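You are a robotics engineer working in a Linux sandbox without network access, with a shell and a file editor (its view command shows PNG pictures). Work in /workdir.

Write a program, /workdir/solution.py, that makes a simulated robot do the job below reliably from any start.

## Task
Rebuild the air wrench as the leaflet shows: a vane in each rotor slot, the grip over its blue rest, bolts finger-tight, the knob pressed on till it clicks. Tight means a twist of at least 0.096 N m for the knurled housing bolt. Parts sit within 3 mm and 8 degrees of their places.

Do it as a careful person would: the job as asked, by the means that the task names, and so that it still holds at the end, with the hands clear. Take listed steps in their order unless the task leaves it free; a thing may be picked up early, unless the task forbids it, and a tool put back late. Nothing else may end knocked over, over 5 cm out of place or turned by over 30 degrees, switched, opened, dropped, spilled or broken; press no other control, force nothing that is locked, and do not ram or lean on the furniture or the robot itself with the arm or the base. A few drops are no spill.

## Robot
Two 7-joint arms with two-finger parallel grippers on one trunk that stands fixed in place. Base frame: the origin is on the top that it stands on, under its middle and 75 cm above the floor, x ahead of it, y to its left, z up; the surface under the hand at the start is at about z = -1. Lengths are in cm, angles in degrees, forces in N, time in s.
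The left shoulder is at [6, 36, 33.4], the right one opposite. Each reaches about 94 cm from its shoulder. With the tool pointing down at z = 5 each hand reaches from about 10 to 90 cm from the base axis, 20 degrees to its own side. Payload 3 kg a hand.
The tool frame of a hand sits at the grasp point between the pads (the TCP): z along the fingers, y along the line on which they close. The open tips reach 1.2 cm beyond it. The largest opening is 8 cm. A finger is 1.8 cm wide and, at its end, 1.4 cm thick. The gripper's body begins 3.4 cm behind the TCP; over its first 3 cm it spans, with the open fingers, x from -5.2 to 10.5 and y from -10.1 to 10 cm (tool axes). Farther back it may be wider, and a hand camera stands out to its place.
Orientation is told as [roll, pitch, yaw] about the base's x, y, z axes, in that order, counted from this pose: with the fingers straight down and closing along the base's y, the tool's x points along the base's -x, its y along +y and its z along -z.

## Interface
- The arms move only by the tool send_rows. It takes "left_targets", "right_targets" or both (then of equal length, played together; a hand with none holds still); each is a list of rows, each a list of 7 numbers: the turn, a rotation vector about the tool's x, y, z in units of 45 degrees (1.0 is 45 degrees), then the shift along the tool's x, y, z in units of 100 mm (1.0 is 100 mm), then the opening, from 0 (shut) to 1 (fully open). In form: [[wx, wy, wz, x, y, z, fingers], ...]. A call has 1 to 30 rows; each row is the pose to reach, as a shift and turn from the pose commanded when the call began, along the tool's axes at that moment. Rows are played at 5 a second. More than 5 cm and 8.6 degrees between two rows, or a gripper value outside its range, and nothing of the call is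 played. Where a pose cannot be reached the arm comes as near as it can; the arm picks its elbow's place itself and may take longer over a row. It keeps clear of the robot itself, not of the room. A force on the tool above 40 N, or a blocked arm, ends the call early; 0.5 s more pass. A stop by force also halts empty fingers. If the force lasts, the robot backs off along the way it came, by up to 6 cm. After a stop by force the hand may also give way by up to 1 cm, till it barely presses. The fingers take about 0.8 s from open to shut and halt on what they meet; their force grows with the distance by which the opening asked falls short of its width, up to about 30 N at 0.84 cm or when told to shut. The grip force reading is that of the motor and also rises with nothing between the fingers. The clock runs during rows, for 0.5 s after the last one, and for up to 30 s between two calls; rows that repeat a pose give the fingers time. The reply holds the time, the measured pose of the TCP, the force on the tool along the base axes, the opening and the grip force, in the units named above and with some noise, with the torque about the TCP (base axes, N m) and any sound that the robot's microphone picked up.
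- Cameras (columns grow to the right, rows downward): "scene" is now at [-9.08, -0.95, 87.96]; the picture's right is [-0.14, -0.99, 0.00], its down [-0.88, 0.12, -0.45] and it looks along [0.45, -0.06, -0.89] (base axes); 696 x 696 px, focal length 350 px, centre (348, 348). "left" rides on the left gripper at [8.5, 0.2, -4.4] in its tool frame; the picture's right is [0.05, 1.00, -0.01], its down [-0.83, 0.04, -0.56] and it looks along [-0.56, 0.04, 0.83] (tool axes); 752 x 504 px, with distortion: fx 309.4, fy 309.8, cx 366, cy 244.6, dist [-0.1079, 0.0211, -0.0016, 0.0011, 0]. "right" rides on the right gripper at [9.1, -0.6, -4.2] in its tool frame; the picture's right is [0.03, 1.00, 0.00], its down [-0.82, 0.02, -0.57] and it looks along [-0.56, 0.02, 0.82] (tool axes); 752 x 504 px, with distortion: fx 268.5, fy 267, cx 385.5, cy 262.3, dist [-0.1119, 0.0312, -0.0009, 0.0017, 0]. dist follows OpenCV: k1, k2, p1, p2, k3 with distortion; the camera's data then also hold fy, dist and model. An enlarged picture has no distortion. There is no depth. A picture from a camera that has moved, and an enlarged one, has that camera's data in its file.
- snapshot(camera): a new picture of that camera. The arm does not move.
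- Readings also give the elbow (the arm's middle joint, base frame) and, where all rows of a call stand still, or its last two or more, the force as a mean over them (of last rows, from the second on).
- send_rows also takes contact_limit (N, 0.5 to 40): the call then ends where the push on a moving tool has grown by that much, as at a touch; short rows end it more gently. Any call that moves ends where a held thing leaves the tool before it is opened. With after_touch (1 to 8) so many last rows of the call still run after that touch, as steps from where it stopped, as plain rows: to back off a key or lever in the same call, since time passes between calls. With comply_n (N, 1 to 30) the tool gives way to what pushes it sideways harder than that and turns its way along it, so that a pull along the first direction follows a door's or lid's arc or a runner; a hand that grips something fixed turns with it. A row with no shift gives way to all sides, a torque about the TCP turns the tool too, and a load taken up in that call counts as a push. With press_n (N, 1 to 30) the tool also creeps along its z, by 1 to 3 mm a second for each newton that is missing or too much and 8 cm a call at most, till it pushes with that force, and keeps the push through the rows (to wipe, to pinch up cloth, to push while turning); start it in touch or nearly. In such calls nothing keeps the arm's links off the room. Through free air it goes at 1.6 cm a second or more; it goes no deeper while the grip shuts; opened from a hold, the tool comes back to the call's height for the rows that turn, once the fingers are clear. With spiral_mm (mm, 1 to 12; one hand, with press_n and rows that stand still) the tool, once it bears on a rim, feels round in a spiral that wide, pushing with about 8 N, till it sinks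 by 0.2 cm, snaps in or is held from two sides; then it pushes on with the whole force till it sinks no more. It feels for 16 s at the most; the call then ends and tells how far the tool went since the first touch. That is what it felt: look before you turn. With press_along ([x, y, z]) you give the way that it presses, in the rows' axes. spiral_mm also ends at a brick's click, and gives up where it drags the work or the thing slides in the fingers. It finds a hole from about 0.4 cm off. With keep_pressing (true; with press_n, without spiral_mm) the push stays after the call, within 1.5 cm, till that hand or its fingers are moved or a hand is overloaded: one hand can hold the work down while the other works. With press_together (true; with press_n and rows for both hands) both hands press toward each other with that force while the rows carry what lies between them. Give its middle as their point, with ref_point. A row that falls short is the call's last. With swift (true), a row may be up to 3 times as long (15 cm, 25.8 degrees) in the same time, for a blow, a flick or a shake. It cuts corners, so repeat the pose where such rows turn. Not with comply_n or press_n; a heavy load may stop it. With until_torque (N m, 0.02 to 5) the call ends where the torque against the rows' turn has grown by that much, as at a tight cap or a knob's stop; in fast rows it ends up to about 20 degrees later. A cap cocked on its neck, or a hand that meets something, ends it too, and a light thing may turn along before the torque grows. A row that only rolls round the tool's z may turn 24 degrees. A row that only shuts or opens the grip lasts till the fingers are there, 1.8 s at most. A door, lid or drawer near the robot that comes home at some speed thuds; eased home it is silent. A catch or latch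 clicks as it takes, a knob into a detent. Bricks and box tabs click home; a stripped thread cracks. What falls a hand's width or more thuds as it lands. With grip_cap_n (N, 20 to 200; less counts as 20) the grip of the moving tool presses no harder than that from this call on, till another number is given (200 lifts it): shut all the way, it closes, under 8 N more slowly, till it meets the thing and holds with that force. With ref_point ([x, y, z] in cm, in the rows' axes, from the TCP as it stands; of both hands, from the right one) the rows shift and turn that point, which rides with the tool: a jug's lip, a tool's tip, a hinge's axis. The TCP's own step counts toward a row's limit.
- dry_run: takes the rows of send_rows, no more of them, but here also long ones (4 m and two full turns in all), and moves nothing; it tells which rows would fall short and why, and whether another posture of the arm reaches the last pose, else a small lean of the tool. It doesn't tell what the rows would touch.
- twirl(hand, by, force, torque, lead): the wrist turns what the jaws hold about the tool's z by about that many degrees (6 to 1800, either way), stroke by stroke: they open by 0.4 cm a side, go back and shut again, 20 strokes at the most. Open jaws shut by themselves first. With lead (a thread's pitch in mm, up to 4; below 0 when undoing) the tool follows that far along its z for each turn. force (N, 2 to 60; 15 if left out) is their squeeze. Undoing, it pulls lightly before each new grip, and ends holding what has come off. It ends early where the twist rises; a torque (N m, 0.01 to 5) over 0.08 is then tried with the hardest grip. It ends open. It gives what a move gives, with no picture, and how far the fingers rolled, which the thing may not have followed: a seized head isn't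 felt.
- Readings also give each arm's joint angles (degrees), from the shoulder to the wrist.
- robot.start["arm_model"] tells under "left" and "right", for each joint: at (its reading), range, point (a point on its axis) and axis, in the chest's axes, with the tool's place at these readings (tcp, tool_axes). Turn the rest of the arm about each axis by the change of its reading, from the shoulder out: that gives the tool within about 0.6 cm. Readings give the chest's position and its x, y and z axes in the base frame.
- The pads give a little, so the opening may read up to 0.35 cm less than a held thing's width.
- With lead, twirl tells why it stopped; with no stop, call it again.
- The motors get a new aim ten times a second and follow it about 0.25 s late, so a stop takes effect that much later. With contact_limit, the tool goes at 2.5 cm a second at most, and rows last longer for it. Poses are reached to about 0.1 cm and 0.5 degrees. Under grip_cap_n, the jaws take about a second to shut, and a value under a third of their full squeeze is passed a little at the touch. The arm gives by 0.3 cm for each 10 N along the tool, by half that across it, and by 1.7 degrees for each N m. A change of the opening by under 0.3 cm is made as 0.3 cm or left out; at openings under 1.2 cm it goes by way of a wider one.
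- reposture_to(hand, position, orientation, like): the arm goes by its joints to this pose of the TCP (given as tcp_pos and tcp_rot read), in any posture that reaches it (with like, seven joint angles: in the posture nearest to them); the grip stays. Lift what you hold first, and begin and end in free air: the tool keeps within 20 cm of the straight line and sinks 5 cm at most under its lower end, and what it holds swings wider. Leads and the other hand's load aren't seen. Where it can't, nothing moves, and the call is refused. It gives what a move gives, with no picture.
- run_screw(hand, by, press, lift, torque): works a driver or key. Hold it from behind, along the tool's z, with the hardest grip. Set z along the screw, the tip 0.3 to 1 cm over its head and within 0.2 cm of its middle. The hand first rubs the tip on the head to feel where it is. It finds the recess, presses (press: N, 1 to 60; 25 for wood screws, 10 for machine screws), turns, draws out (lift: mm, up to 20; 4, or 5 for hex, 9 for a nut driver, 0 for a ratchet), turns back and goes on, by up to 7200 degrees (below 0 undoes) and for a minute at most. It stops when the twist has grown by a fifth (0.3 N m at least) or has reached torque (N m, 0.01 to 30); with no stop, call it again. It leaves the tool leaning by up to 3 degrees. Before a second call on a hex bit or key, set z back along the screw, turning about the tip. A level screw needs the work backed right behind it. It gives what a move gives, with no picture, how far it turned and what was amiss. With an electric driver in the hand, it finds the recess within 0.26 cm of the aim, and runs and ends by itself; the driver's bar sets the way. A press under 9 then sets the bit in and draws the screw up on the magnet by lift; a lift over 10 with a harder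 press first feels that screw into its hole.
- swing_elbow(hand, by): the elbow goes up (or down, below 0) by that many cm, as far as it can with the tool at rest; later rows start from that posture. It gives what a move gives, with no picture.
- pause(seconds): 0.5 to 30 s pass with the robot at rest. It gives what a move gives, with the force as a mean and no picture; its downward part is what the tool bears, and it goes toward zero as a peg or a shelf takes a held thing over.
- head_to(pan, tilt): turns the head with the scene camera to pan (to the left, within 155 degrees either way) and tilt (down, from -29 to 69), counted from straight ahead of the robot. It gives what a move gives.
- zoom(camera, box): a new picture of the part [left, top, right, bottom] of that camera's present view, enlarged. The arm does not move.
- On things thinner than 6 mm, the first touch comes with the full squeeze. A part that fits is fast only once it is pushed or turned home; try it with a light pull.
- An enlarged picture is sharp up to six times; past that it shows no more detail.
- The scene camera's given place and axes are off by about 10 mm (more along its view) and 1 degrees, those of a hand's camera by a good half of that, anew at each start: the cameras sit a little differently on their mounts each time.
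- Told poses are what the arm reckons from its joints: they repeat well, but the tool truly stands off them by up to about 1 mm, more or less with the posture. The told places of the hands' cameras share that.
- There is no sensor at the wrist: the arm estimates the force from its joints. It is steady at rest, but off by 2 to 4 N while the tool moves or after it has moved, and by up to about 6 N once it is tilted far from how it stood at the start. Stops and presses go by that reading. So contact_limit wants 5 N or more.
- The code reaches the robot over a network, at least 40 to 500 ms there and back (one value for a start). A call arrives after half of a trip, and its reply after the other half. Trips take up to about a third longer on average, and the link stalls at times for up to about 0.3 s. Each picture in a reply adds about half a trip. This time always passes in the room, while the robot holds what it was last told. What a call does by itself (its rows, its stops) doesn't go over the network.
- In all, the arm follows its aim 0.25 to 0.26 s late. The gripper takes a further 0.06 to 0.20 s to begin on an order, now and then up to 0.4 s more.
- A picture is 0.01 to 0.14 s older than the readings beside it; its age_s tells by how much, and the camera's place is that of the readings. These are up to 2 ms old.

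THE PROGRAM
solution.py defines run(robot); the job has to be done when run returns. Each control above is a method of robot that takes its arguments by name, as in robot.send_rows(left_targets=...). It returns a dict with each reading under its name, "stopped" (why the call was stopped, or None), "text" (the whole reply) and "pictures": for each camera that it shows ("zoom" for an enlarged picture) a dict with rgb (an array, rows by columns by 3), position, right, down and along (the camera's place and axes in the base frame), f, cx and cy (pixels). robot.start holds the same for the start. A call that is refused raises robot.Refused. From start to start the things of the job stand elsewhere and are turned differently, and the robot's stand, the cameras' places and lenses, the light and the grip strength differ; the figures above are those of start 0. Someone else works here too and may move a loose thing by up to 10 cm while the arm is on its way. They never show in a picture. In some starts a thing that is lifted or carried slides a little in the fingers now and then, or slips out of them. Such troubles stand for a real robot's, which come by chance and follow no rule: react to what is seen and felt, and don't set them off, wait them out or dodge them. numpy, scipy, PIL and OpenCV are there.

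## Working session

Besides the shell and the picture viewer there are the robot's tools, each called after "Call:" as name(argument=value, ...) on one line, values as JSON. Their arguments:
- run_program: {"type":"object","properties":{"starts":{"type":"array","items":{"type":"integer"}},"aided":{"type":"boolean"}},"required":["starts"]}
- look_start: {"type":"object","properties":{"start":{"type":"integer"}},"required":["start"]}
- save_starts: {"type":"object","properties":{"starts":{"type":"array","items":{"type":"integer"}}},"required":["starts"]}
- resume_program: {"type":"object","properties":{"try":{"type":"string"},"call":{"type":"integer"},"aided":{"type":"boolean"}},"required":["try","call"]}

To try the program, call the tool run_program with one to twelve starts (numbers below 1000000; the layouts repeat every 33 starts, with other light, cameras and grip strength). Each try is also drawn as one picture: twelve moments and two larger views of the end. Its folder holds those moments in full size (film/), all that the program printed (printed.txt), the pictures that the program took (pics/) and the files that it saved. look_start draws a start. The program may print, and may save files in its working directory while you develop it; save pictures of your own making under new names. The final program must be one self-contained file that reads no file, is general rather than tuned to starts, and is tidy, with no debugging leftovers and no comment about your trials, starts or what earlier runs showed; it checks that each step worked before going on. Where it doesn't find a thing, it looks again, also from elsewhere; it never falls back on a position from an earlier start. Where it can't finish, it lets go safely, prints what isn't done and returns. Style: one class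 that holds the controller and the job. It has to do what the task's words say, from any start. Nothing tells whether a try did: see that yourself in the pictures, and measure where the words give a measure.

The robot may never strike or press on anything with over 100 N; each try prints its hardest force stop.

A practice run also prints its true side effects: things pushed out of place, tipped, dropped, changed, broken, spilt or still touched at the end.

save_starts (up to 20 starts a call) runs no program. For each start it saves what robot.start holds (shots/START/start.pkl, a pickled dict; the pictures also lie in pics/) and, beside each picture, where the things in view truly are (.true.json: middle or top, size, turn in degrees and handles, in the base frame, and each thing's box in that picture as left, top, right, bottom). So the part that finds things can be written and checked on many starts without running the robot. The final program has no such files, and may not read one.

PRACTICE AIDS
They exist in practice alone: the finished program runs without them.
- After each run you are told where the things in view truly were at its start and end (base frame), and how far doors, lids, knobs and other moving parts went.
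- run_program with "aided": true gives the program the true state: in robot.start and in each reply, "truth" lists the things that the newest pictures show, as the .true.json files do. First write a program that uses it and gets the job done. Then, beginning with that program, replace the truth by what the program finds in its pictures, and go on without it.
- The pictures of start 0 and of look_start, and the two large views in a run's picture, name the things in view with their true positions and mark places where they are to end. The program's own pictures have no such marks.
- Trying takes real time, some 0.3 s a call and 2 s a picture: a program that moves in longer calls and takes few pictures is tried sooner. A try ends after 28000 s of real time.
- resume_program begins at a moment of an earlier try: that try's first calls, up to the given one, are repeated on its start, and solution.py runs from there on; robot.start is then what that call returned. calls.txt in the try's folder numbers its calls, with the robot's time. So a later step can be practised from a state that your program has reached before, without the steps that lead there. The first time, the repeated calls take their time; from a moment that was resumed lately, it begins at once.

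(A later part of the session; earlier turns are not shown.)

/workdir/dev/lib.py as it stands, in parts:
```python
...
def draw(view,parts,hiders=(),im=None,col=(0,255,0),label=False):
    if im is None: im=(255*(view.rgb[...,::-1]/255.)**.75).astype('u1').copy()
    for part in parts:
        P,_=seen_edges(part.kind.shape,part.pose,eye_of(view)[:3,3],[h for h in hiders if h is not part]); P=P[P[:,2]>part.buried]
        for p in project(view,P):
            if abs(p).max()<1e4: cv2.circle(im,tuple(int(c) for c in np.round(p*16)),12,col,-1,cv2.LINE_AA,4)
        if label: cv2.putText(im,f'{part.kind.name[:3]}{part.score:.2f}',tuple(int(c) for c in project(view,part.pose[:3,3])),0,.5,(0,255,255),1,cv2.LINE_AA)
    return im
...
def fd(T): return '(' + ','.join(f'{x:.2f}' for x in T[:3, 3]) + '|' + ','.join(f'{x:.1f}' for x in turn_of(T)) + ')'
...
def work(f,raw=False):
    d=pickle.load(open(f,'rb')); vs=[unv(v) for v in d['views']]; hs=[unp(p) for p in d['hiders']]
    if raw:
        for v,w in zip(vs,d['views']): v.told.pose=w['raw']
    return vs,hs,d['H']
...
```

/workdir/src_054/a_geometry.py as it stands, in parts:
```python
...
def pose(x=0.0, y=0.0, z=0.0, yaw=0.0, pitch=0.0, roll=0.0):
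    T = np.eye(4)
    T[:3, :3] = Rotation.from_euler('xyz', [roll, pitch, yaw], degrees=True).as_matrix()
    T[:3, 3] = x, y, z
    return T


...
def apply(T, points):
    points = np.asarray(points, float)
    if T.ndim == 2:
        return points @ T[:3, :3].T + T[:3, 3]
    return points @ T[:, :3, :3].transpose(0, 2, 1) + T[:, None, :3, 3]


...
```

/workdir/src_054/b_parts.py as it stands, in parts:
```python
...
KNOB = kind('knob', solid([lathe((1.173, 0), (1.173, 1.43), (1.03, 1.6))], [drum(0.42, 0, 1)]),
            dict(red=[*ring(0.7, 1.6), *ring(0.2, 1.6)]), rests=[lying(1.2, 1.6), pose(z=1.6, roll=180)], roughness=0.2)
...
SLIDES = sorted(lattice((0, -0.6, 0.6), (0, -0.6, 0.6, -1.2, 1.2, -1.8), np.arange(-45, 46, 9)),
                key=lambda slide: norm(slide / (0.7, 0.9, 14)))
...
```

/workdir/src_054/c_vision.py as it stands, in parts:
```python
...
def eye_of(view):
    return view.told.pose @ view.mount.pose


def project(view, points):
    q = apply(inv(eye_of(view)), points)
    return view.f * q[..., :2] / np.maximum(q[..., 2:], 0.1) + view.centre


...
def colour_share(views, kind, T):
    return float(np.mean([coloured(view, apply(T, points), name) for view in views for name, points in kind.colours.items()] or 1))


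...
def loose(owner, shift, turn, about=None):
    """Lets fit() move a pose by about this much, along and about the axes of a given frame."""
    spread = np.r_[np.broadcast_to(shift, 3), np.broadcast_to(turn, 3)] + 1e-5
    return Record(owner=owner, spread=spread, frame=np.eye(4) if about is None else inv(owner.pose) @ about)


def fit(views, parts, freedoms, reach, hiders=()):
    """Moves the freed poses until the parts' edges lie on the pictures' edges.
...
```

```bash
cd /workdir/dev; ./seg 054_start88 1440 1790 250 | grep -v "find_parts"; grep -h "knob" ../runs/054_start{27,28,29,30,32}/log.txt ../runs/04[89]*/log.txt | grep "plan knob" | sed 's/.*put//' | tr '\n' ' '; ls ../runs/054_start88/o*knob* | xargs -n1 basename | tr '\n' ' '
```

```text
[1442 2808s]    twirl left {'hand': 'left', 'by': 600, 'force': 15, 'lead': 0.8} [34.37, 12.16, 15.42] F [-0.6, -0.2, -0.9] gap 2.2 None {'fingers rolled': 600.0, 'strokes': 5}
[1447 2855s]    twirl left {'hand': 'left', 'by': 600, 'force': 15, 'lead': 0.8} [34.36, 12.19, 15.5] F [0.8, -0.1, -2.0] gap 2.17 it turns too hard, or the strokes slip, at about 0.18 N m {'fingers rolled': 411.0, 'strokes': 6}
[1455 2912s]    send_rows left {'until_torque': 0.16} [34.36, 12.17, 14.54] F [-0.2, 0.3, -1.1] gap 1.29 stopped in row 21 (left hand): the torque grew by the amount asked; the commanded pose is now the measured one 
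[1459 2923s]    send_rows left {'until_torque': 0.15571428571428572} [34.37, 12.15, 14.58] F [0.1, 0.8, -1.3] gap 1.29 stopped in row 3 (left hand): the torque grew by the amount asked; the commanded pose is now the measured one 
[1463 2929s] SEATED bolt (-0.00,0.00,0.01|0.1,0.0,-0.0) in nose (-1.79,-3.10,-0.79|y95.2 l0.1) sup 0.51
[1463 2929s] ===== knob 18 wall 3030
[1465 2929s] plan knob (30.54,34.04,-0.14|y0.0 l0.0) left cost 3.6 w2.35 pick (30.7,34.0,1.4|y-20.0 l20.0) put (37.3,9.9,15.7|y-95.5 l20.0) lift 0.00
[1471 2941s] close True (30.47,34.08,-0.16|y-0.1 l0.1) chg (-0.07,0.03,-0.01|-0.0,0.1,-0.1) sup 0.33
[1474 2944s] still True (0.02,-0.01,0.00|0.0,0.0,-0.0) sup 0.33
[1481 2956s] show ok (-0.35,0.29,0.05|3.3,3.1,-0.0) sup 0.36
[1486 2966s] load ok (-0.00,0.00,-0.01|-0.0,-0.0,-0.0) sup 0.33
[1491 2979s]   push 4N left 0.46: 9.48/0 9.27/6 9.26/0 xy [0.08 0.05] F [-3.  2.  5.]
[1496 2984s] show ok (-0.37,0.14,-0.23|-2.7,-9.6,0.4) sup 0.38
[1500 2993s] load ok (0.00,0.01,-0.00|-0.0,-0.0,-0.0) sup 0.26
[1506 3008s]   push 4N left 0.26: 9.42/-0 9.05/5 9.05/0 xy [-0.02  0.  ] F [-3.  3.  4.]
[1511 3014s] show ok (0.08,0.10,-0.25|2.4,-7.4,0.7) sup 0.36
[1518 3027s] load ok (0.00,-0.00,-0.01|-0.0,-0.0,0.0) sup 0.31
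[1523 3041s]   push 4N left 0.04: 9.42/-1 8.85/0 xy [0.   0.08] F [-3. -1. -2.]
[1525 3041s] load ok (-0.00,-0.01,-0.01|-0.0,0.0,0.0) sup 0.29
[1534 3071s]   push 10N left 0.30: 8.83/4 8.83/8 8.80/7 8.69/5 8.69/8 8.69/12 8.52/8 8.50/12 8.59/2 xy [0.05 0.08] F [-3. -4. 11.]
[1534 3071s] let go at (0.05,0.08,8.59|y19.4 l0.1) F [-2.5, -2.5, 1.1]
[1559 3108s]   push 26N left -0.32: 10.56/1 9.59/5 9.56/8 9.53/11 9.52/14 9.50/16 9.49/19 9.49/21 9.49/24 9.48/26 9.48/28 9.51/1 xy [-0.02  0.03] F [-3.  2. 25.]
[1563 3112s] NOT SEATED knob (-0.27,0.02,0.17|-3.5,-2.9,-0.1) in nose (-0.26,0.05,8.37|y-0.5 l4.5) sup 0.28
[1574 3132s]   push 32N left -0.37: 10.36/1 9.43/2 xy [-0.35  0.2 ] F [ 1. -1. -1.]
[1578 3136s] NOT SEATED knob (-0.25,0.03,0.15|-4.0,-5.4,-0.0) in nose (-0.24,0.06,8.35|y-0.4 l6.7) sup 0.27
[1589 3155s]   push 36N left -0.40: 10.30/-0 9.40/-0 xy [-0.4   0.24] F [-0. -1. -2.]
[1593 3158s] NOT SEATED knob (-0.10,0.01,0.20|-4.9,-6.2,-0.0) in nose (-0.08,0.04,8.40|y-0.4 l7.9) sup 0.28
[1593 3158s] TROUBLE LookupError('the knob does not sit right')
[1627 3216s] ===== knob 18 wall 3380
[1627 3216s] NOTE second look
[1635 3233s] NOT SEATED knob (-0.22,-0.05,0.12|-3.3,-7.6,-0.2) in nose (-0.19,-0.02,8.32|y-0.5 l8.2) sup 0.30
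[1652 3261s]   push 26N left -0.22: 10.27/-0 9.67/5 9.65/8 9.63/12 9.62/16 9.60/19 9.59/23 9.58/27 9.63/1 xy [-0.46  0.08] F [-1.  4. 27.]
[1656 3265s] NOT SEATED knob (-0.19,-0.06,0.06|0.6,-8.3,-0.2) in nose (-0.16,-0.03,8.26|y-0.5 l8.3) sup 0.28
[1675 3296s]   push 32N left -0.26: 10.16/-1 9.64/6 9.63/10 9.62/13 9.60/17 9.60/21 9.58/24 9.57/28 9.55/32 9.54/35 9.61/2 xy [-0.48 -0.07] F [-0.  5. 34.]
[1679 3299s] NOT SEATED knob (-0.23,-0.16,0.10|-1.8,-5.7,-0.2) in nose (-0.21,-0.12,8.30|y-0.5 l6.0) sup 0.28
[1699 3332s]   push 36N left -0.28: 10.30/1 9.74/3 9.69/6 9.67/9 9.66/13 9.65/17 9.64/21 9.65/25 9.64/29 9.63/32 9.61/36 9.52/37 9.62/2 xy [-0.48 -0.03] F [-2.  5. 36.]
[1703 3336s] NOT SEATED knob (-0.24,-0.14,0.11|-3.7,-7.9,-0.2) in nose (-0.21,-0.10,8.31|y-0.4 l8.7) sup 0.25
[1705 3336s] plan knob (37.20,10.32,14.23|y-95.6 l8.7) left cost 3.7 w2.35 pick (37.3,10.5,15.8|y-25.6 l8.7) put (37.3,10.1,15.7|y-85.4 l0.0) lift 0.40
[1714 3353s] close False (37.20,10.32,14.23|y-95.6 l8.7) chg (-0.00,0.00,-0.00|0.0,-0.0,-0.0) sup 0.25
[1714 3353s] TROUBLE LookupError('the knob is not where it was')
[1747 3401s] ===== knob 18 wall 3581
[1769 3430s] NOTE scan [ -0. -67.  -0.] ['knob']
[1777 3452s] find_stray knob  0s
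[1777 3452s] NOTE scan [37. 10. 15.] ['knob']
 (38.4,-4.1,15.3|y-113.8 l0.0) lift 0.41  (36.5,-9.1,15.7|y64.4 l0.0) lift 0.40  (38.9,-4.3,15.5|y-73.9 l0.0) lift 0.41  (38.3,0.8,15.3|y76.5 l10.0) lift 0.29  (37.5,0.5,15.3|y-110.8 l0.0) lift 0.40  (36.6,0.8,15.9|y151.3 l5.0) lift 0.00 [1757 2876s] plan knob (16.67,34.08,-0.87|y-0.0 l0.1) NONE [1814 2961s] plan knob (16.68,34.08,-0.87|y0.0 l0.1) NONE  (35.6,-0.0,15.0|y85.9 l20.0) lift 0.00  (37.7,-0.2,15.7|y88.5 l25.0) lift 0.00  (44.0,46.0,1.7|y-40.0 l15.0) lift 0.00  (35.3,-9.4,15.7|y-76.1 l0.0) lift 0.41  (52.2,-35.7,1.2|y50.0 l5.0) lift 0.00  (37.9,-4.3,15.2|y63.1 l0.0) lift 0.41  (37.6,-19.7,15.9|y-123.2 l0.0) lift 0.41  (37.5,-7.2,15.3|y-114.6 l0.0) lift 0.40  (37.5,-7.2,15.3|y-114.6 l0.0) lift 0.40  (35.4,1.0,14.9|y-75.7 l10.0) lift 0.29  (36.4,-8.4,15.7|y-81.3 l10.0) lift 0.30  (43.5,-35.8,1.7|y155.0 l58.0) lift 0.00  (43.9,-35.7,1.8|y115.0 l50.0) lift 0.00 [106 189s] plan knob (13.88,25.77,-0.69|y-0.1 l0.4) NONE [106 189s] plan knob (13.88,25.77,-0.69|y-0.1 l0.4) NONE [106 189s] plan knob (13.88,25.77,-0.69|y-0.1 l0.4) NONE  (43.9,43.5,1.8|y-100.0 l55.0) lift 0.00  (34.7,14.8,15.2|y-113.2 l0.0) lift 0.41  (36.1,-0.1,15.7|y-104.5 l0.0) lift 0.40  (37.6,-0.8,15.3|y67.9 l0.0) lift 0.40  (37.5,-26.0,15.7|y-118.0 l0.0) lift 0.40 o1471_closeknob.jpg o1474_stillknob.jpg o1481_loadknob.jpg o1486_loadknob.jpg o1496_loadknob.jpg o1500_loadknob.jpg o1511_loadknob.jpg o1518_loadknob.jpg o1525_loadknob.jpg o1563_seatknob.jpg o1578_seatknob.jpg o1593_seatknob.jpg o1635_seatknob.jpg o1656_seatknob.jpg o1679_seatknob.jpg o1703_seatknob.jpg o1714_closeknob.jpg 
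```

```bash
cd /workdir/dev; cat tile.py | head -20; R=../runs/054_start88; python3 tile.py 2 0.8 1 $R/o1471_closeknob.jpg $R/o1481_loadknob.jpg $R/o1511_loadknob.jpg $R/o1563_seatknob.jpg; grep -h -A9 "===== knob" ../runs/054_start{27,28,29,30,32}/log.txt ../runs/04[89]*/log.txt | grep "close\|show" | sed 's/.*\(close\|show\)/\1/; s/True.*chg//' | paste - - | cut -c1-150
```

```text
import sys,cv2,numpy as np
def tile(files,out,cols=2,scale=1.0,gamma=1.0):
    ims=[cv2.imread(f) if isinstance(f,str) else f for f in files]
    h=max(i.shape[0] for i in ims); w=max(i.shape[1] for i in ims)
    ims=[cv2.copyMakeBorder(i,0,h-i.shape[0],0,w-i.shape[1],0) for i in ims]
    while len(ims)%cols: ims.append(ims[0]*0)
    m=np.vstack([np.hstack(ims[r:r+cols]) for r in range(0,len(ims),cols)])
    if scale!=1: m=cv2.resize(m,None,fx=scale,fy=scale,interpolation=cv2.INTER_AREA if scale<1 else cv2.INTER_CUBIC)
    if gamma!=1: m=(255*(m/255.)**gamma).astype('u1')
    cv2.imwrite(out,m)
if __name__=='__main__':
    tile(sys.argv[4:],'/workdir/pics/t.png',int(sys.argv[1]),float(sys.argv[2]),float(sys.argv[3]))
close  (-0.04,-0.20,-0.05|0.1,0.3,0.1) sup 0.39	show ok (0.04,-0.04,0.07|-0.1,0.1,0.0) sup 0.52
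close  (-0.13,-0.07,-0.04|0.1,-0.4,-0.2) sup 0.40	show ok (0.02,0.10,0.01|-0.5,0.1,0.0) sup 0.51
close  (0.04,0.11,0.00|0.2,-0.3,-0.0) sup 0.40	show ok (-0.00,0.04,0.01|0.7,0.3,0.0) sup 0.49
close  (-0.02,0.00,-0.02|-0.1,-0.4,-0.1) sup 0.40	show ok (-0.04,0.04,0.06|0.3,0.2,-0.0) sup 0.55
close  (-0.43,-0.11,-0.03|0.1,0.4,0.2) sup 0.37	show ok (-0.02,0.00,0.04|-0.2,0.0,0.0) sup 0.51
close  (-0.01,-0.05,0.03|-0.2,-0.1,0.0) sup 0.31	show ok (-0.01,0.02,-0.02|-0.0,-0.0,0.0) sup 0.50
close  (-0.08,-0.01,-0.01|-0.1,-0.0,-0.0) sup 0.37	show ok (0.10,-0.13,-0.02|-0.4,-1.0,-0.0) sup 0.58
close  (-0.09,0.07,-0.03|-0.1,0.2,-0.0) sup 0.39	show ok (-0.06,-0.04,0.05|0.2,-0.1,0.0) sup 0.63
close  (-0.23,-0.12,0.05|0.3,0.2,0.2) sup 0.35	show ok (0.06,-0.02,-0.03|-0.5,0.3,-0.0) sup 0.50
close  (-0.07,-0.01,-0.04|0.0,0.2,0.0) sup 0.33	show ok (-0.01,-0.08,-0.02|-0.4,-0.1,-0.0) sup 0.52
close  (-0.09,0.08,-0.02|0.3,0.2,0.0) sup 0.34	show ok (0.02,-0.03,0.00|0.0,-0.1,0.0) sup 0.51
close  (-0.17,-0.01,-0.04|0.2,0.2,-0.1) sup 0.35	close  (-0.17,0.05,0.00|0.2,0.3,0.1) sup 0.34
show ok (0.03,-0.02,-0.10|0.1,0.5,0.0) sup 0.47	close  (-0.08,0.01,-0.04|-0.2,0.2,0.2) sup 0.30
show ok (-0.04,0.06,0.00|0.1,-0.1,0.0) sup 0.48	close  (-0.07,-0.03,-0.04|0.2,0.2,-0.1) sup 0.33
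show ok (-0.00,0.01,0.09|0.0,0.7,-0.0) sup 0.49	close  (-0.05,-0.03,-0.04|0.2,0.1,-0.1) sup 0.35
show ok (-0.10,0.06,0.07|-0.4,0.8,-0.0) sup 0.46	close  (-0.10,-0.05,0.02|-0.1,0.3,-0.0) sup 0.33
show ok (0.01,0.00,-0.02|0.4,0.0,-0.0) sup 0.50	close  (-0.04,-0.06,-0.01|-0.3,-0.3,0.1) sup 0.36
show ok (0.01,0.11,-0.04|-0.2,0.2,0.0) sup 0.51	close  (-0.08,0.05,0.02|0.2,0.2,-0.1) sup 0.32
show ok (0.03,-0.01,-0.07|0.5,-0.2,0.0) sup 0.48	
```

View /workdir/pics/t.png

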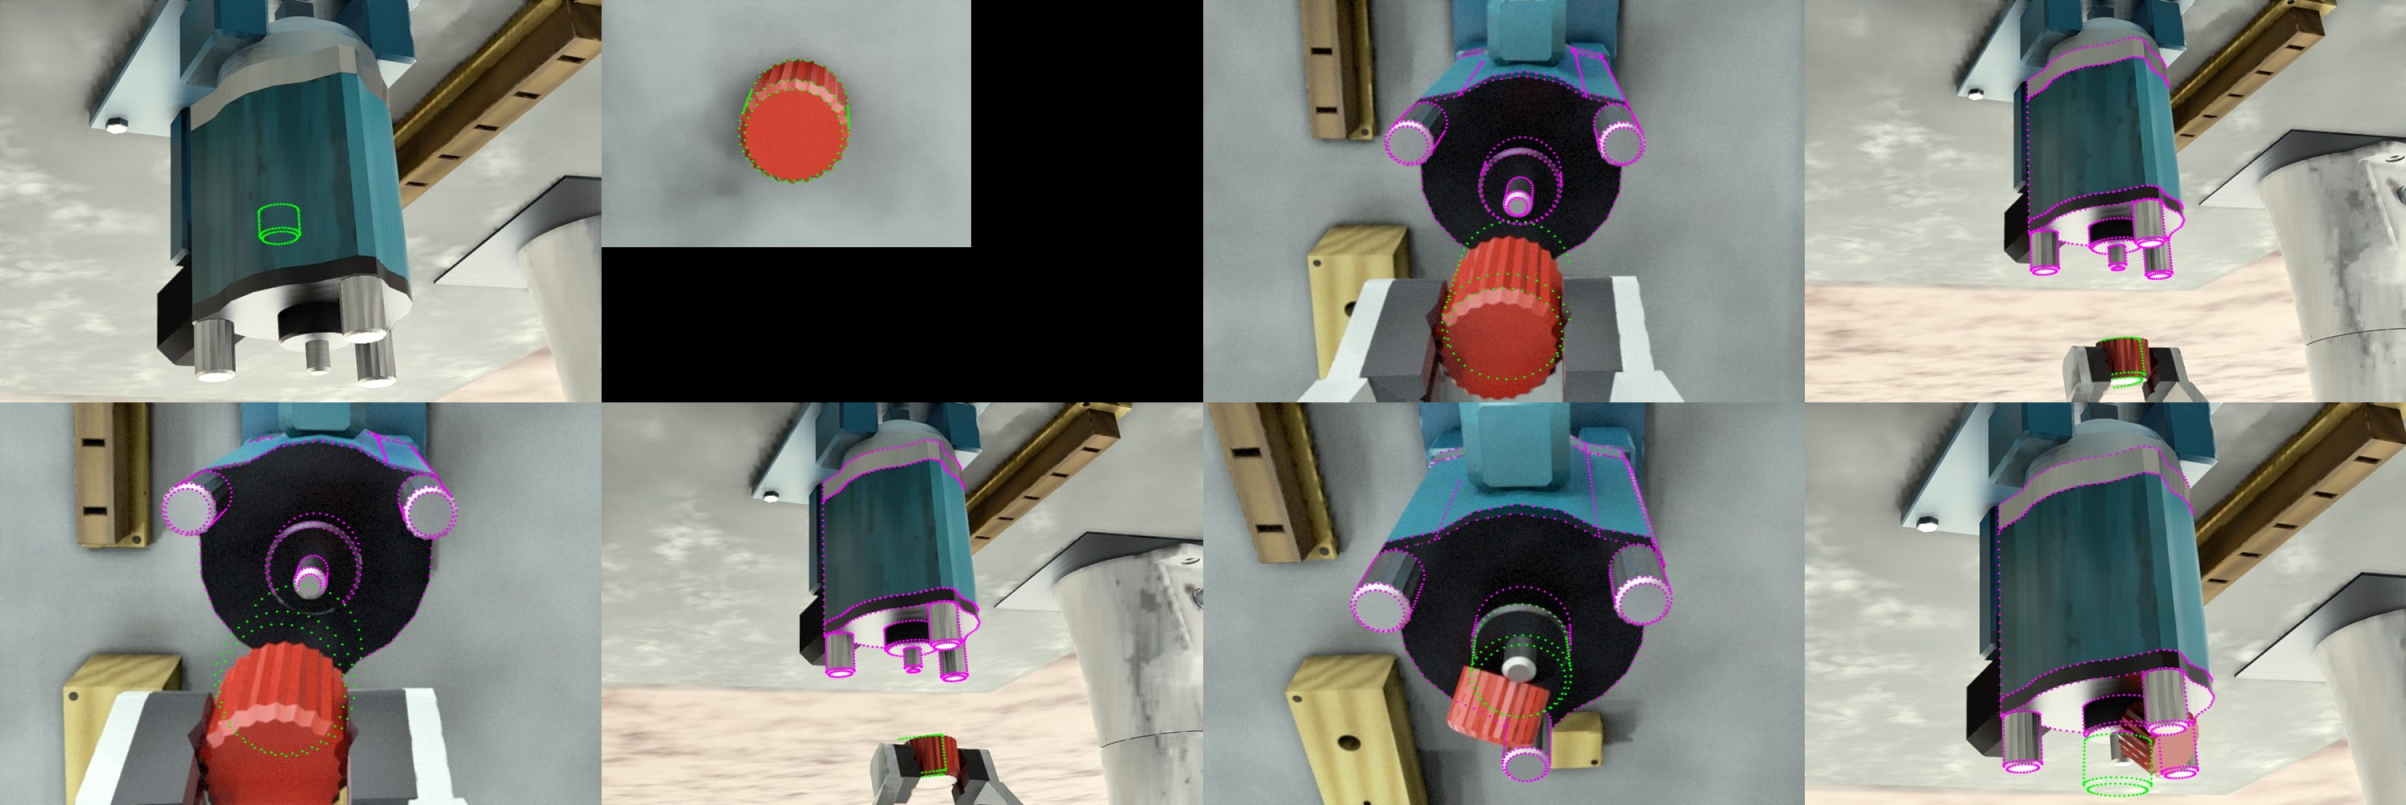

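```bash
cd /workdir/dev; export OMP_NUM_THREADS=1; cat > t62.py <<'E'
import lib
from lib import *
R='/workdir/runs/054_start88'
vs,hs,H=work(R+'/w1481.pkl'); p=hs[-4]; T=p.pose
print('nominal in hand',fd(inv(H)@T))
pinch=H@pose(*apply(inv(H)@T,(0,0,1)))
out=[]
for x,z,turn in SLIDES[:60]:
    p.pose=pinch@pose(x,0,z,pitch=turn)@inv(pinch)@T; free=loose(p,(.3,.1,.3),(2,4,2),pinch)
    fit(vs,[p],[free],.4,hs); out.append((p.support,p.pose,p.supports))
for k in [0,1,2]+list(np.argsort([-o[0] for o in out])[:6]): print(k,round(out[k][0],2),out[k][2].round(2),fd(inv(T)@out[k][1]),round(colour_share(vs,KNOB,out[k][1]),2))
ims=[]
for p.pose in (T,out[0][1]):
    for v in vs: s=int(4.5*v.f/norm(eye_of(v)[:3,3]-T[:3,3])); ims.append(cv2.resize(cv2.getRectSubPix(draw(v,[p],hs),(s,s),tuple(project(v,apply(T,(0,0,.8))))),(330,330),interpolation=cv2.INTER_CUBIC))
cv2.imwrite('/workdir/pics/t.png',np.hstack(ims))
E
python3 t62.py
```

```text
nominal in hand (0.32,-0.01,-1.51|-3.6,-19.7,19.8)
0 0.46 [0.39 0.58] (0.01,-0.02,0.02|0.0,0.7,-0.0) 0.5
1 0.34 [0.25 0.48] (-0.34,0.26,0.00|1.7,2.1,0.1) 0.5
2 0.32 [0.28 0.36] (-0.54,0.29,0.18|4.3,11.5,0.1) 0.5
0 0.46 [0.39 0.58] (0.01,-0.02,0.02|0.0,0.7,-0.0) 0.5
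45 0.45 [0.29 0.65] (0.03,-0.06,1.47|-1.0,-7.2,0.1) 0.05
37 0.44 [0.26 0.6 ] (0.38,-0.12,1.51|-2.7,-7.6,0.1) 0.0
51 0.4 [0.26 0.6 ] (-0.31,0.09,1.42|-1.3,-7.6,0.1) 0.18
38 0.39 [0.3  0.49] (0.23,-0.06,1.63|-0.8,0.0,0.1) 0.0
13 0.37 [0.23 0.55] (0.28,-0.01,0.05|-0.4,0.3,0.2) 0.5
```

View /workdir/pics/t.png

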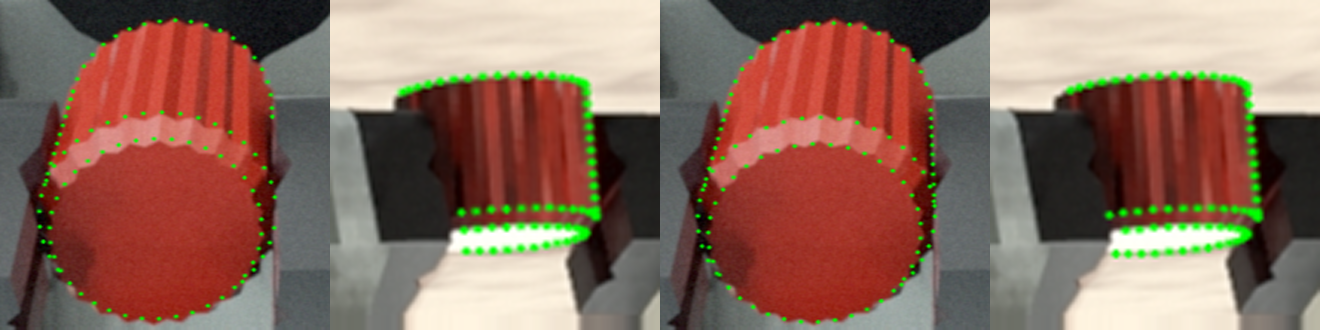

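```bash
cd /workdir/dev; ./seg 054_start31 1040 2030 190 | grep -v "find_parts\|=====" | sed 's/; the commanded pose is now the measured one//; s/LookupError//; s/ [0-9]*s\]/]/' | head -70
```

```text
[1047] close True (32.00,-28.02,-0.99|y-95.8 l0.2) chg (-0.36,-0.19,0.23|-0.4,0.5,0.0) sup 0.65
[1050] still True (-0.00,-0.04,-0.00|-0.0,-0.0,0.0) sup 0.56
[1060] show ok (0.02,-0.03,0.08|-0.0,-0.3,-0.4) sup 0.75
[1066] load ok (-0.01,0.01,-0.04|0.0,0.0,-0.0) sup 0.80
[1071]   push 4N left 0.02: 6.05/1 5.42/0 xy [-0.   -0.02] F [-1.  0. -4.]
[1073] load ok (0.01,0.00,0.00|-0.0,-0.0,-0.0) sup 0.81
[1080]   push 10N left 0.94: 5.41/4 5.41/8 5.45/9 5.44/9 5.46/13 5.45/13 5.43/-0 xy [-0.02  0.  ] F [-0.  2. 11.]
[1083]    send_rows left {} [34.52, 5.15, 20.27] F [-0.6, 1.3, -0.8] gap 0.0 stopped in row 4 (left hand): the held thing left the tool 
[1083] let go at (0.04,0.01,8.01|y0.0 l0.3) F [-0.6, 1.3, -0.8]
[1086] TROUBLE ('the housing is not in the fingers')
[1120] NOTE second look
[1128] TROUBLE ('the housing is not at its seat')
[1160] squared fro(0.02,-0.02,-0.30|y-0.2 l0.0) rot(0.05,-0.01,-1.62|y32.2 l0.2) cyl(0.02,-0.00,0.50|y-0.4 l0.0) rea(0.00,0.02,4.90|y-0.0 l0.0)
[1162] plan housing (53.80,-59.22,3.06|y102.1 l90.0) right cost 16.2 w0.72 pick (48.1,-64.8,2.8|y-162.7 l50.7) put (34.3,5.2,12.4|y-4.0 l40.0) lift 0.64
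[1177] close False (53.80,-59.22,3.06|y102.1 l90.0) chg (0.00,-0.00,0.00|0.0,0.0,0.0) sup 0.65
[1177] TROUBLE ('the housing is not where it was')
[1210] squared fro(0.02,-0.02,-0.30|y-0.2 l0.0) rot(0.05,-0.01,-1.62|y32.2 l0.2) cyl(0.02,-0.00,0.50|y-0.4 l0.0) rea(0.00,0.02,4.90|y-0.0 l0.0)
[1232] NOTE scan [ 51. -61.   3.] ['housing']
[1238] find_stray housing (50.3,-64.4,3.1|y43.0 l90.0)0.13 77s
[1238] NOTE scan [51. 16. -1.] ['housing']
[1246] find_stray housing (51.9,9.4,3.1|y-85.4 l90.0)0.56 7s
[1246] plan housing (51.86,9.36,3.10|y-85.4 l90.0) NONE
[1246] ASIDE housing
[1246] plan housing (51.86,9.36,3.10|y-85.4 l90.0) NONE
[1250] plan housing (51.86,9.36,3.10|y-85.4 l90.0) right cost 15.2 w0.72 pick (44.9,13.2,2.9|y176.7 l31.8) put (50.0,33.6,6.3|y87.1 l60.1) lift 0.00
[1262] close True (51.92,9.39,3.08|y-85.1 l89.9) chg (-0.04,-0.01,-0.05|-0.1,0.0,0.3) sup 0.62
[1265] still False (0.00,-0.00,0.00|0.0,0.0,-0.0) sup 0.14
[1265] TROUBLE ('the housing has been moved')
[1299] squared fro(0.02,-0.02,-0.30|y-0.2 l0.0) rot(0.05,-0.01,-1.62|y32.2 l0.2) cyl(0.02,-0.00,0.50|y-0.4 l0.0) rea(0.00,0.02,4.90|y-0.0 l0.0)
[1301] plan housing (54.37,-60.63,3.06|y98.3 l90.1) right cost 16.4 w0.72 pick (48.6,-66.1,2.5|y-165.3 l56.2) put (34.4,5.2,12.4|y-4.0 l35.0) lift 0.63
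[1316] close False (54.37,-60.63,3.06|y98.3 l90.1) chg (0.00,0.00,-0.00|-0.0,0.0,0.0) sup 0.69
[1316] TROUBLE ('the housing is not where it was')
[1351] squared fro(0.02,-0.02,-0.30|y-0.2 l0.0) rot(0.05,-0.01,-1.62|y32.2 l0.2) cyl(0.02,-0.00,0.50|y-0.4 l0.0) rea(0.00,0.02,4.90|y-0.0 l0.0)
[1380] NOTE drags 1056 [[74.5, -25.2, -1.5], [71.8, -31.0, -2.9]] ('right', 0, '(77.64,-27.90,2.61|y45.0 l0.0)', [-1.3, 3.2, 0.0])
[1394]   push 3N left 0.02: 1.75/1 0.92/-0 xy [ 77.65 -27.89] F [-2.  2.  2.]
[1397] TROUBLE ('the housing has been drawn into the open')
[1430] squared fro(0.02,-0.02,-0.30|y-0.2 l0.0) rot(0.05,-0.01,-1.62|y32.2 l0.2) cyl(0.02,-0.00,0.50|y-0.4 l0.0) rea(0.00,0.02,4.90|y-0.0 l0.0)
[1452] NOTE scan [ 7. 63.  3.] ['housing']
[1459] find_stray housing  0s
[1459] NOTE scan [51. 16. -1.] ['housing']
[1469] find_stray housing (52.6,9.4,3.0|y-82.8 l90.2)0.56 6s
[1469] plan housing (52.60,9.36,3.03|y-82.8 l90.2) NONE
[1469] ASIDE housing
[1469] plan housing (52.60,9.36,3.03|y-82.8 l90.2) NONE
[1473] plan housing (52.60,9.36,3.03|y-82.8 l90.2) right cost 15.2 w0.72 pick (45.5,12.9,2.8|y179.2 l31.9) put (50.0,33.6,6.3|y87.1 l60.1) lift 0.00
[1484] close True (52.69,9.45,3.08|y-82.5 l89.9) chg (-0.08,0.07,-0.09|-0.3,-0.0,0.5) sup 0.72
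[1487] still False (-0.05,0.01,-0.08|0.0,0.0,0.0) sup 0.15
[1487] TROUBLE ('the housing has been moved')
[1520] squared fro(0.02,-0.02,-0.30|y-0.2 l0.0) rot(0.05,-0.01,-1.62|y32.2 l0.2) cyl(0.02,-0.00,0.50|y-0.4 l0.0) rea(0.00,0.02,4.90|y-0.0 l0.0)
[1542] NOTE scan [50. 14. -1.] ['housing']
[1552] find_stray housing (53.4,9.5,3.1|y-79.8 l90.0)0.69 7s
[1554] plan housing (53.42,9.52,3.05|y-79.8 l90.0) right cost 18.9 w0.72 pick (46.2,12.7,2.9|y-176.9 l41.3) put (35.0,5.2,12.4|y176.0 l50.0) lift 0.67
[1567] close True (53.46,9.54,3.07|y-80.1 l90.0) chg (-0.02,0.02,-0.05|-0.0,-0.1,-0.1) sup 0.65
[1570] still False (0.07,-0.01,-0.05|-0.0,0.0,-0.0) sup 0.16
[1570] TROUBLE ('the housing has been moved')
[1603] squared fro(0.02,-0.02,-0.30|y-0.2 l0.0) rot(0.05,-0.01,-1.62|y32.2 l0.2) cyl(0.02,-0.00,0.50|y-0.4 l0.0) rea(0.00,0.02,4.90|y-0.0 l0.0)
[1625] NOTE scan [50. 13. -1.] ['housing']
[1632] find_stray housing (54.4,9.7,3.1|y-77.1 l90.1)0.63 7s
[1634] plan housing (54.38,9.68,3.06|y-77.1 l90.1) left cost 14.9 w0.72 pick (46.9,12.5,2.7|y-174.0 l41.3) put (34.8,5.2,12.5|y176.0 l50.0) lift 0.57
[1648] close True (54.39,9.68,3.10|y-77.1 l89.9) chg (0.01,0.04,-0.02|-0.2,-0.1,0.0) sup 0.66
[1651] still False (-0.20,0.04,-0.31|0.0,-0.0,-0.0) sup 0.26
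[1651] TROUBLE ('the housing has been moved')
[1684] squared fro(0.02,-0.02,-0.30|y-0.2 l0.0) rot(0.05,-0.01,-1.62|y32.2 l0.2) cyl(0.02,-0.00,0.50|y-0.4 l0.0) rea(0.00,0.02,4.90|y-0.0 l0.0)
[1706] NOTE scan [51. 14. -1.] ['housing']
[1714] find_stray housing (54.7,10.0,3.1|y-79.1 l90.1)0.58 6s
[1718] plan housing (54.69,9.96,3.09|y-79.1 l90.1) right cost 10.6 w0.72 pick (47.3,13.0,2.7|y-175.9 l41.3) put (34.8,5.2,12.5|y176.0 l50.0) lift 0.57
[1729] close True (54.71,9.97,3.10|y-79.0 l90.1) chg (-0.01,0.01,-0.02|-0.1,-0.2,0.4) sup 0.66
[1732] still True (-0.12,0.02,-0.03|-0.0,0.0,0.0) sup 0.37
[1738]    send_rows right {} [47.36, 12.99, 6.72] F [-2.9, 1.0, 3.1] gap 0.0 stopped in row 5 (right hand): the held thing left the tool 
[1738] let go at (-9.18,19.80,2.00|y14.9 l89.9) F [-2.9, 1.0, 3.1]
```

```bash
cd /workdir/dev; ./seg 054_start86 1335 2400 190 | grep -v "find_parts\|=====" | sed 's/; the commanded pose is now the measured one//; s/LookupError//; s/ [0-9]*s\]/]/' | head -44
```

```text
[1336] SEATED vane (0.00,0.00,0.00|0.0,0.0,-0.0) in nose (1.31,-0.69,0.50|y-28.3 l0.0) sup 0.67
[1338] plan rear plate (45.68,15.34,-0.04|y32.0 l0.2) left cost 0.7 w3.7 pick (45.7,15.3,2.1|y-68.0 l0.2) put (37.0,-11.7,13.1|y163.1 l0.0) lift 0.00
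[1348] close True (45.71,15.18,-0.08|y31.9 l0.2) chg (-0.06,-0.14,-0.05|0.0,0.2,-0.1) sup 0.63
[1351] still True (-0.02,-0.02,-0.00|0.0,-0.0,-0.0) sup 0.70
[1357]    send_rows left {} [40.3, -1.65, 15.23] F [1.4, 1.2, -1.1] gap 0.0 stopped in row 6 (left hand): the held thing left the tool 
[1357] let go at (-10.31,2.19,7.10|y24.6 l0.1) F [1.4, 1.2, -1.1]
[1360] TROUBLE ('the rear plate is not in the fingers')
[1418] plan rear plate (42.14,9.70,-0.00|y-41.5 l0.7) left cost 0.8 w3.7 pick (42.1,9.7,2.1|y-131.5 l0.7) put (37.0,-11.7,13.1|y173.1 l0.0) lift 0.00
[1427] close False (42.14,9.70,-0.00|y-41.5 l0.7) chg (0.00,0.00,0.00|0.0,-0.0,-0.0) sup 0.33
[1427] TROUBLE ('the rear plate is not where it was')
[1482] NOTE scan [42. 10.  1.] ['rear plate']
[1488] find_stray rear plate (42.0,9.5,1.5|y-159.6 l179.9)0.65 6s
[1488] plan rear plate (41.95,9.50,1.51|y-159.6 l179.9) NONE
[1488] ASIDE rear plate
[1488] plan rear plate (41.95,9.50,1.51|y-159.6 l179.9) NONE
[1488] ASIDE knob
[1490] plan knob (42.77,3.35,-0.05|y-0.0 l0.1) left cost 1.1 w2.35 pick (42.8,3.5,1.5|y-90.0 l10.0) put (53.9,24.1,1.5|y-50.0 l10.0) lift 0.00
[1498] close True (42.76,3.24,-0.08|y-0.2 l0.3) chg (-0.01,-0.11,-0.03|0.3,-0.0,-0.2) sup 0.41
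[1501] still True (0.02,-0.02,0.00|0.0,-0.0,0.0) sup 0.47
[1521]   push 4N left 0.57: -3.30/1 -6.10/5 -6.10/-0 xy [-37.27  13.11] F [-0.  1.  6.]
[1521] let go at (-37.27,13.11,-6.10|y136.2 l0.3) F [0.9, 1.1, 0.5]
[1524] plan rear plate (41.95,9.50,1.51|y-159.6 l179.9) NONE
[1524] ASIDE rear plate
[1524] plan rear plate (41.95,9.50,1.51|y-159.6 l179.9) NONE
[1524] ASIDE knob
[1526] plan knob (53.98,24.00,-0.09|y40.2 l0.3) left cost 0.0 w2.35 pick (54.0,24.0,1.5|y-49.8 l0.3) put (56.0,32.0,1.5|y-50.0 l0.0) lift 0.00
[1535] close True (54.00,23.99,-0.08|y40.1 l0.4) chg (0.00,-0.02,0.01|0.2,-0.1,-0.0) sup 0.39
[1538] still True (0.01,0.00,-0.00|0.0,0.0,-0.0) sup 0.42
[1558]   push 4N left 0.56: -3.36/0 -6.11/6 -6.11/0 xy [-45.4   14.26] F [-1. -0.  5.]
[1558] let go at (-45.40,14.26,-6.11|y136.1 l0.1) F [0.7, 0.1, 0.5]
[1561] plan rear plate (41.95,9.50,1.51|y-159.6 l179.9) NONE
[1561] ASIDE rear plate
[1561] plan rear plate (41.95,9.50,1.51|y-159.6 l179.9) NONE
[1568] NOTE drags 1056 [[-21.6, 2.7, -4.5], [-21.6, 2.7, -6.1]] ('left', 8, '(-18.06,-0.67,-3.42|y45.0 l0.0)', [-7.7, 0.0, -0.0])
[1578]    send_rows left {} [38.25, 6.34, 2.78] F [0.0, 0.6, -0.8] gap 8.0 stopped in row 2 (left hand): the force on the tool passed its limit at 40 N (the readings are from after the
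[1578]   push 3N left 0.64: -4.33/-0 -4.48/4 -4.43/0 xy [-18.05  -0.67] F [-1.  2.  3.]
[1582] TROUBLE ('the rear plate has been drawn into the open')
[1616] plan rear plate (42.80,16.80,0.00|y-43.8 l0.8) left cost 0.8 w3.7 pick (42.8,16.8,2.1|y-133.8 l0.8) put (37.0,-11.7,13.1|y173.1 l0.0) lift 0.00
[1625] close False (42.80,16.80,0.00|y-43.8 l0.8) chg (0.00,0.00,-0.00|0.0,0.0,-0.0) sup 0.35
[1625] TROUBLE ('the rear plate is not where it was')
[1680] NOTE scan [43. 17.  1.] ['rear plate']
[1687] find_stray rear plate (42.6,16.5,1.5|y-138.3 l179.8)0.60 6s
[1687] plan rear plate (42.58,16.47,1.50|y-138.3 l179.8) NONE
[1687] ASIDE rear plate
```

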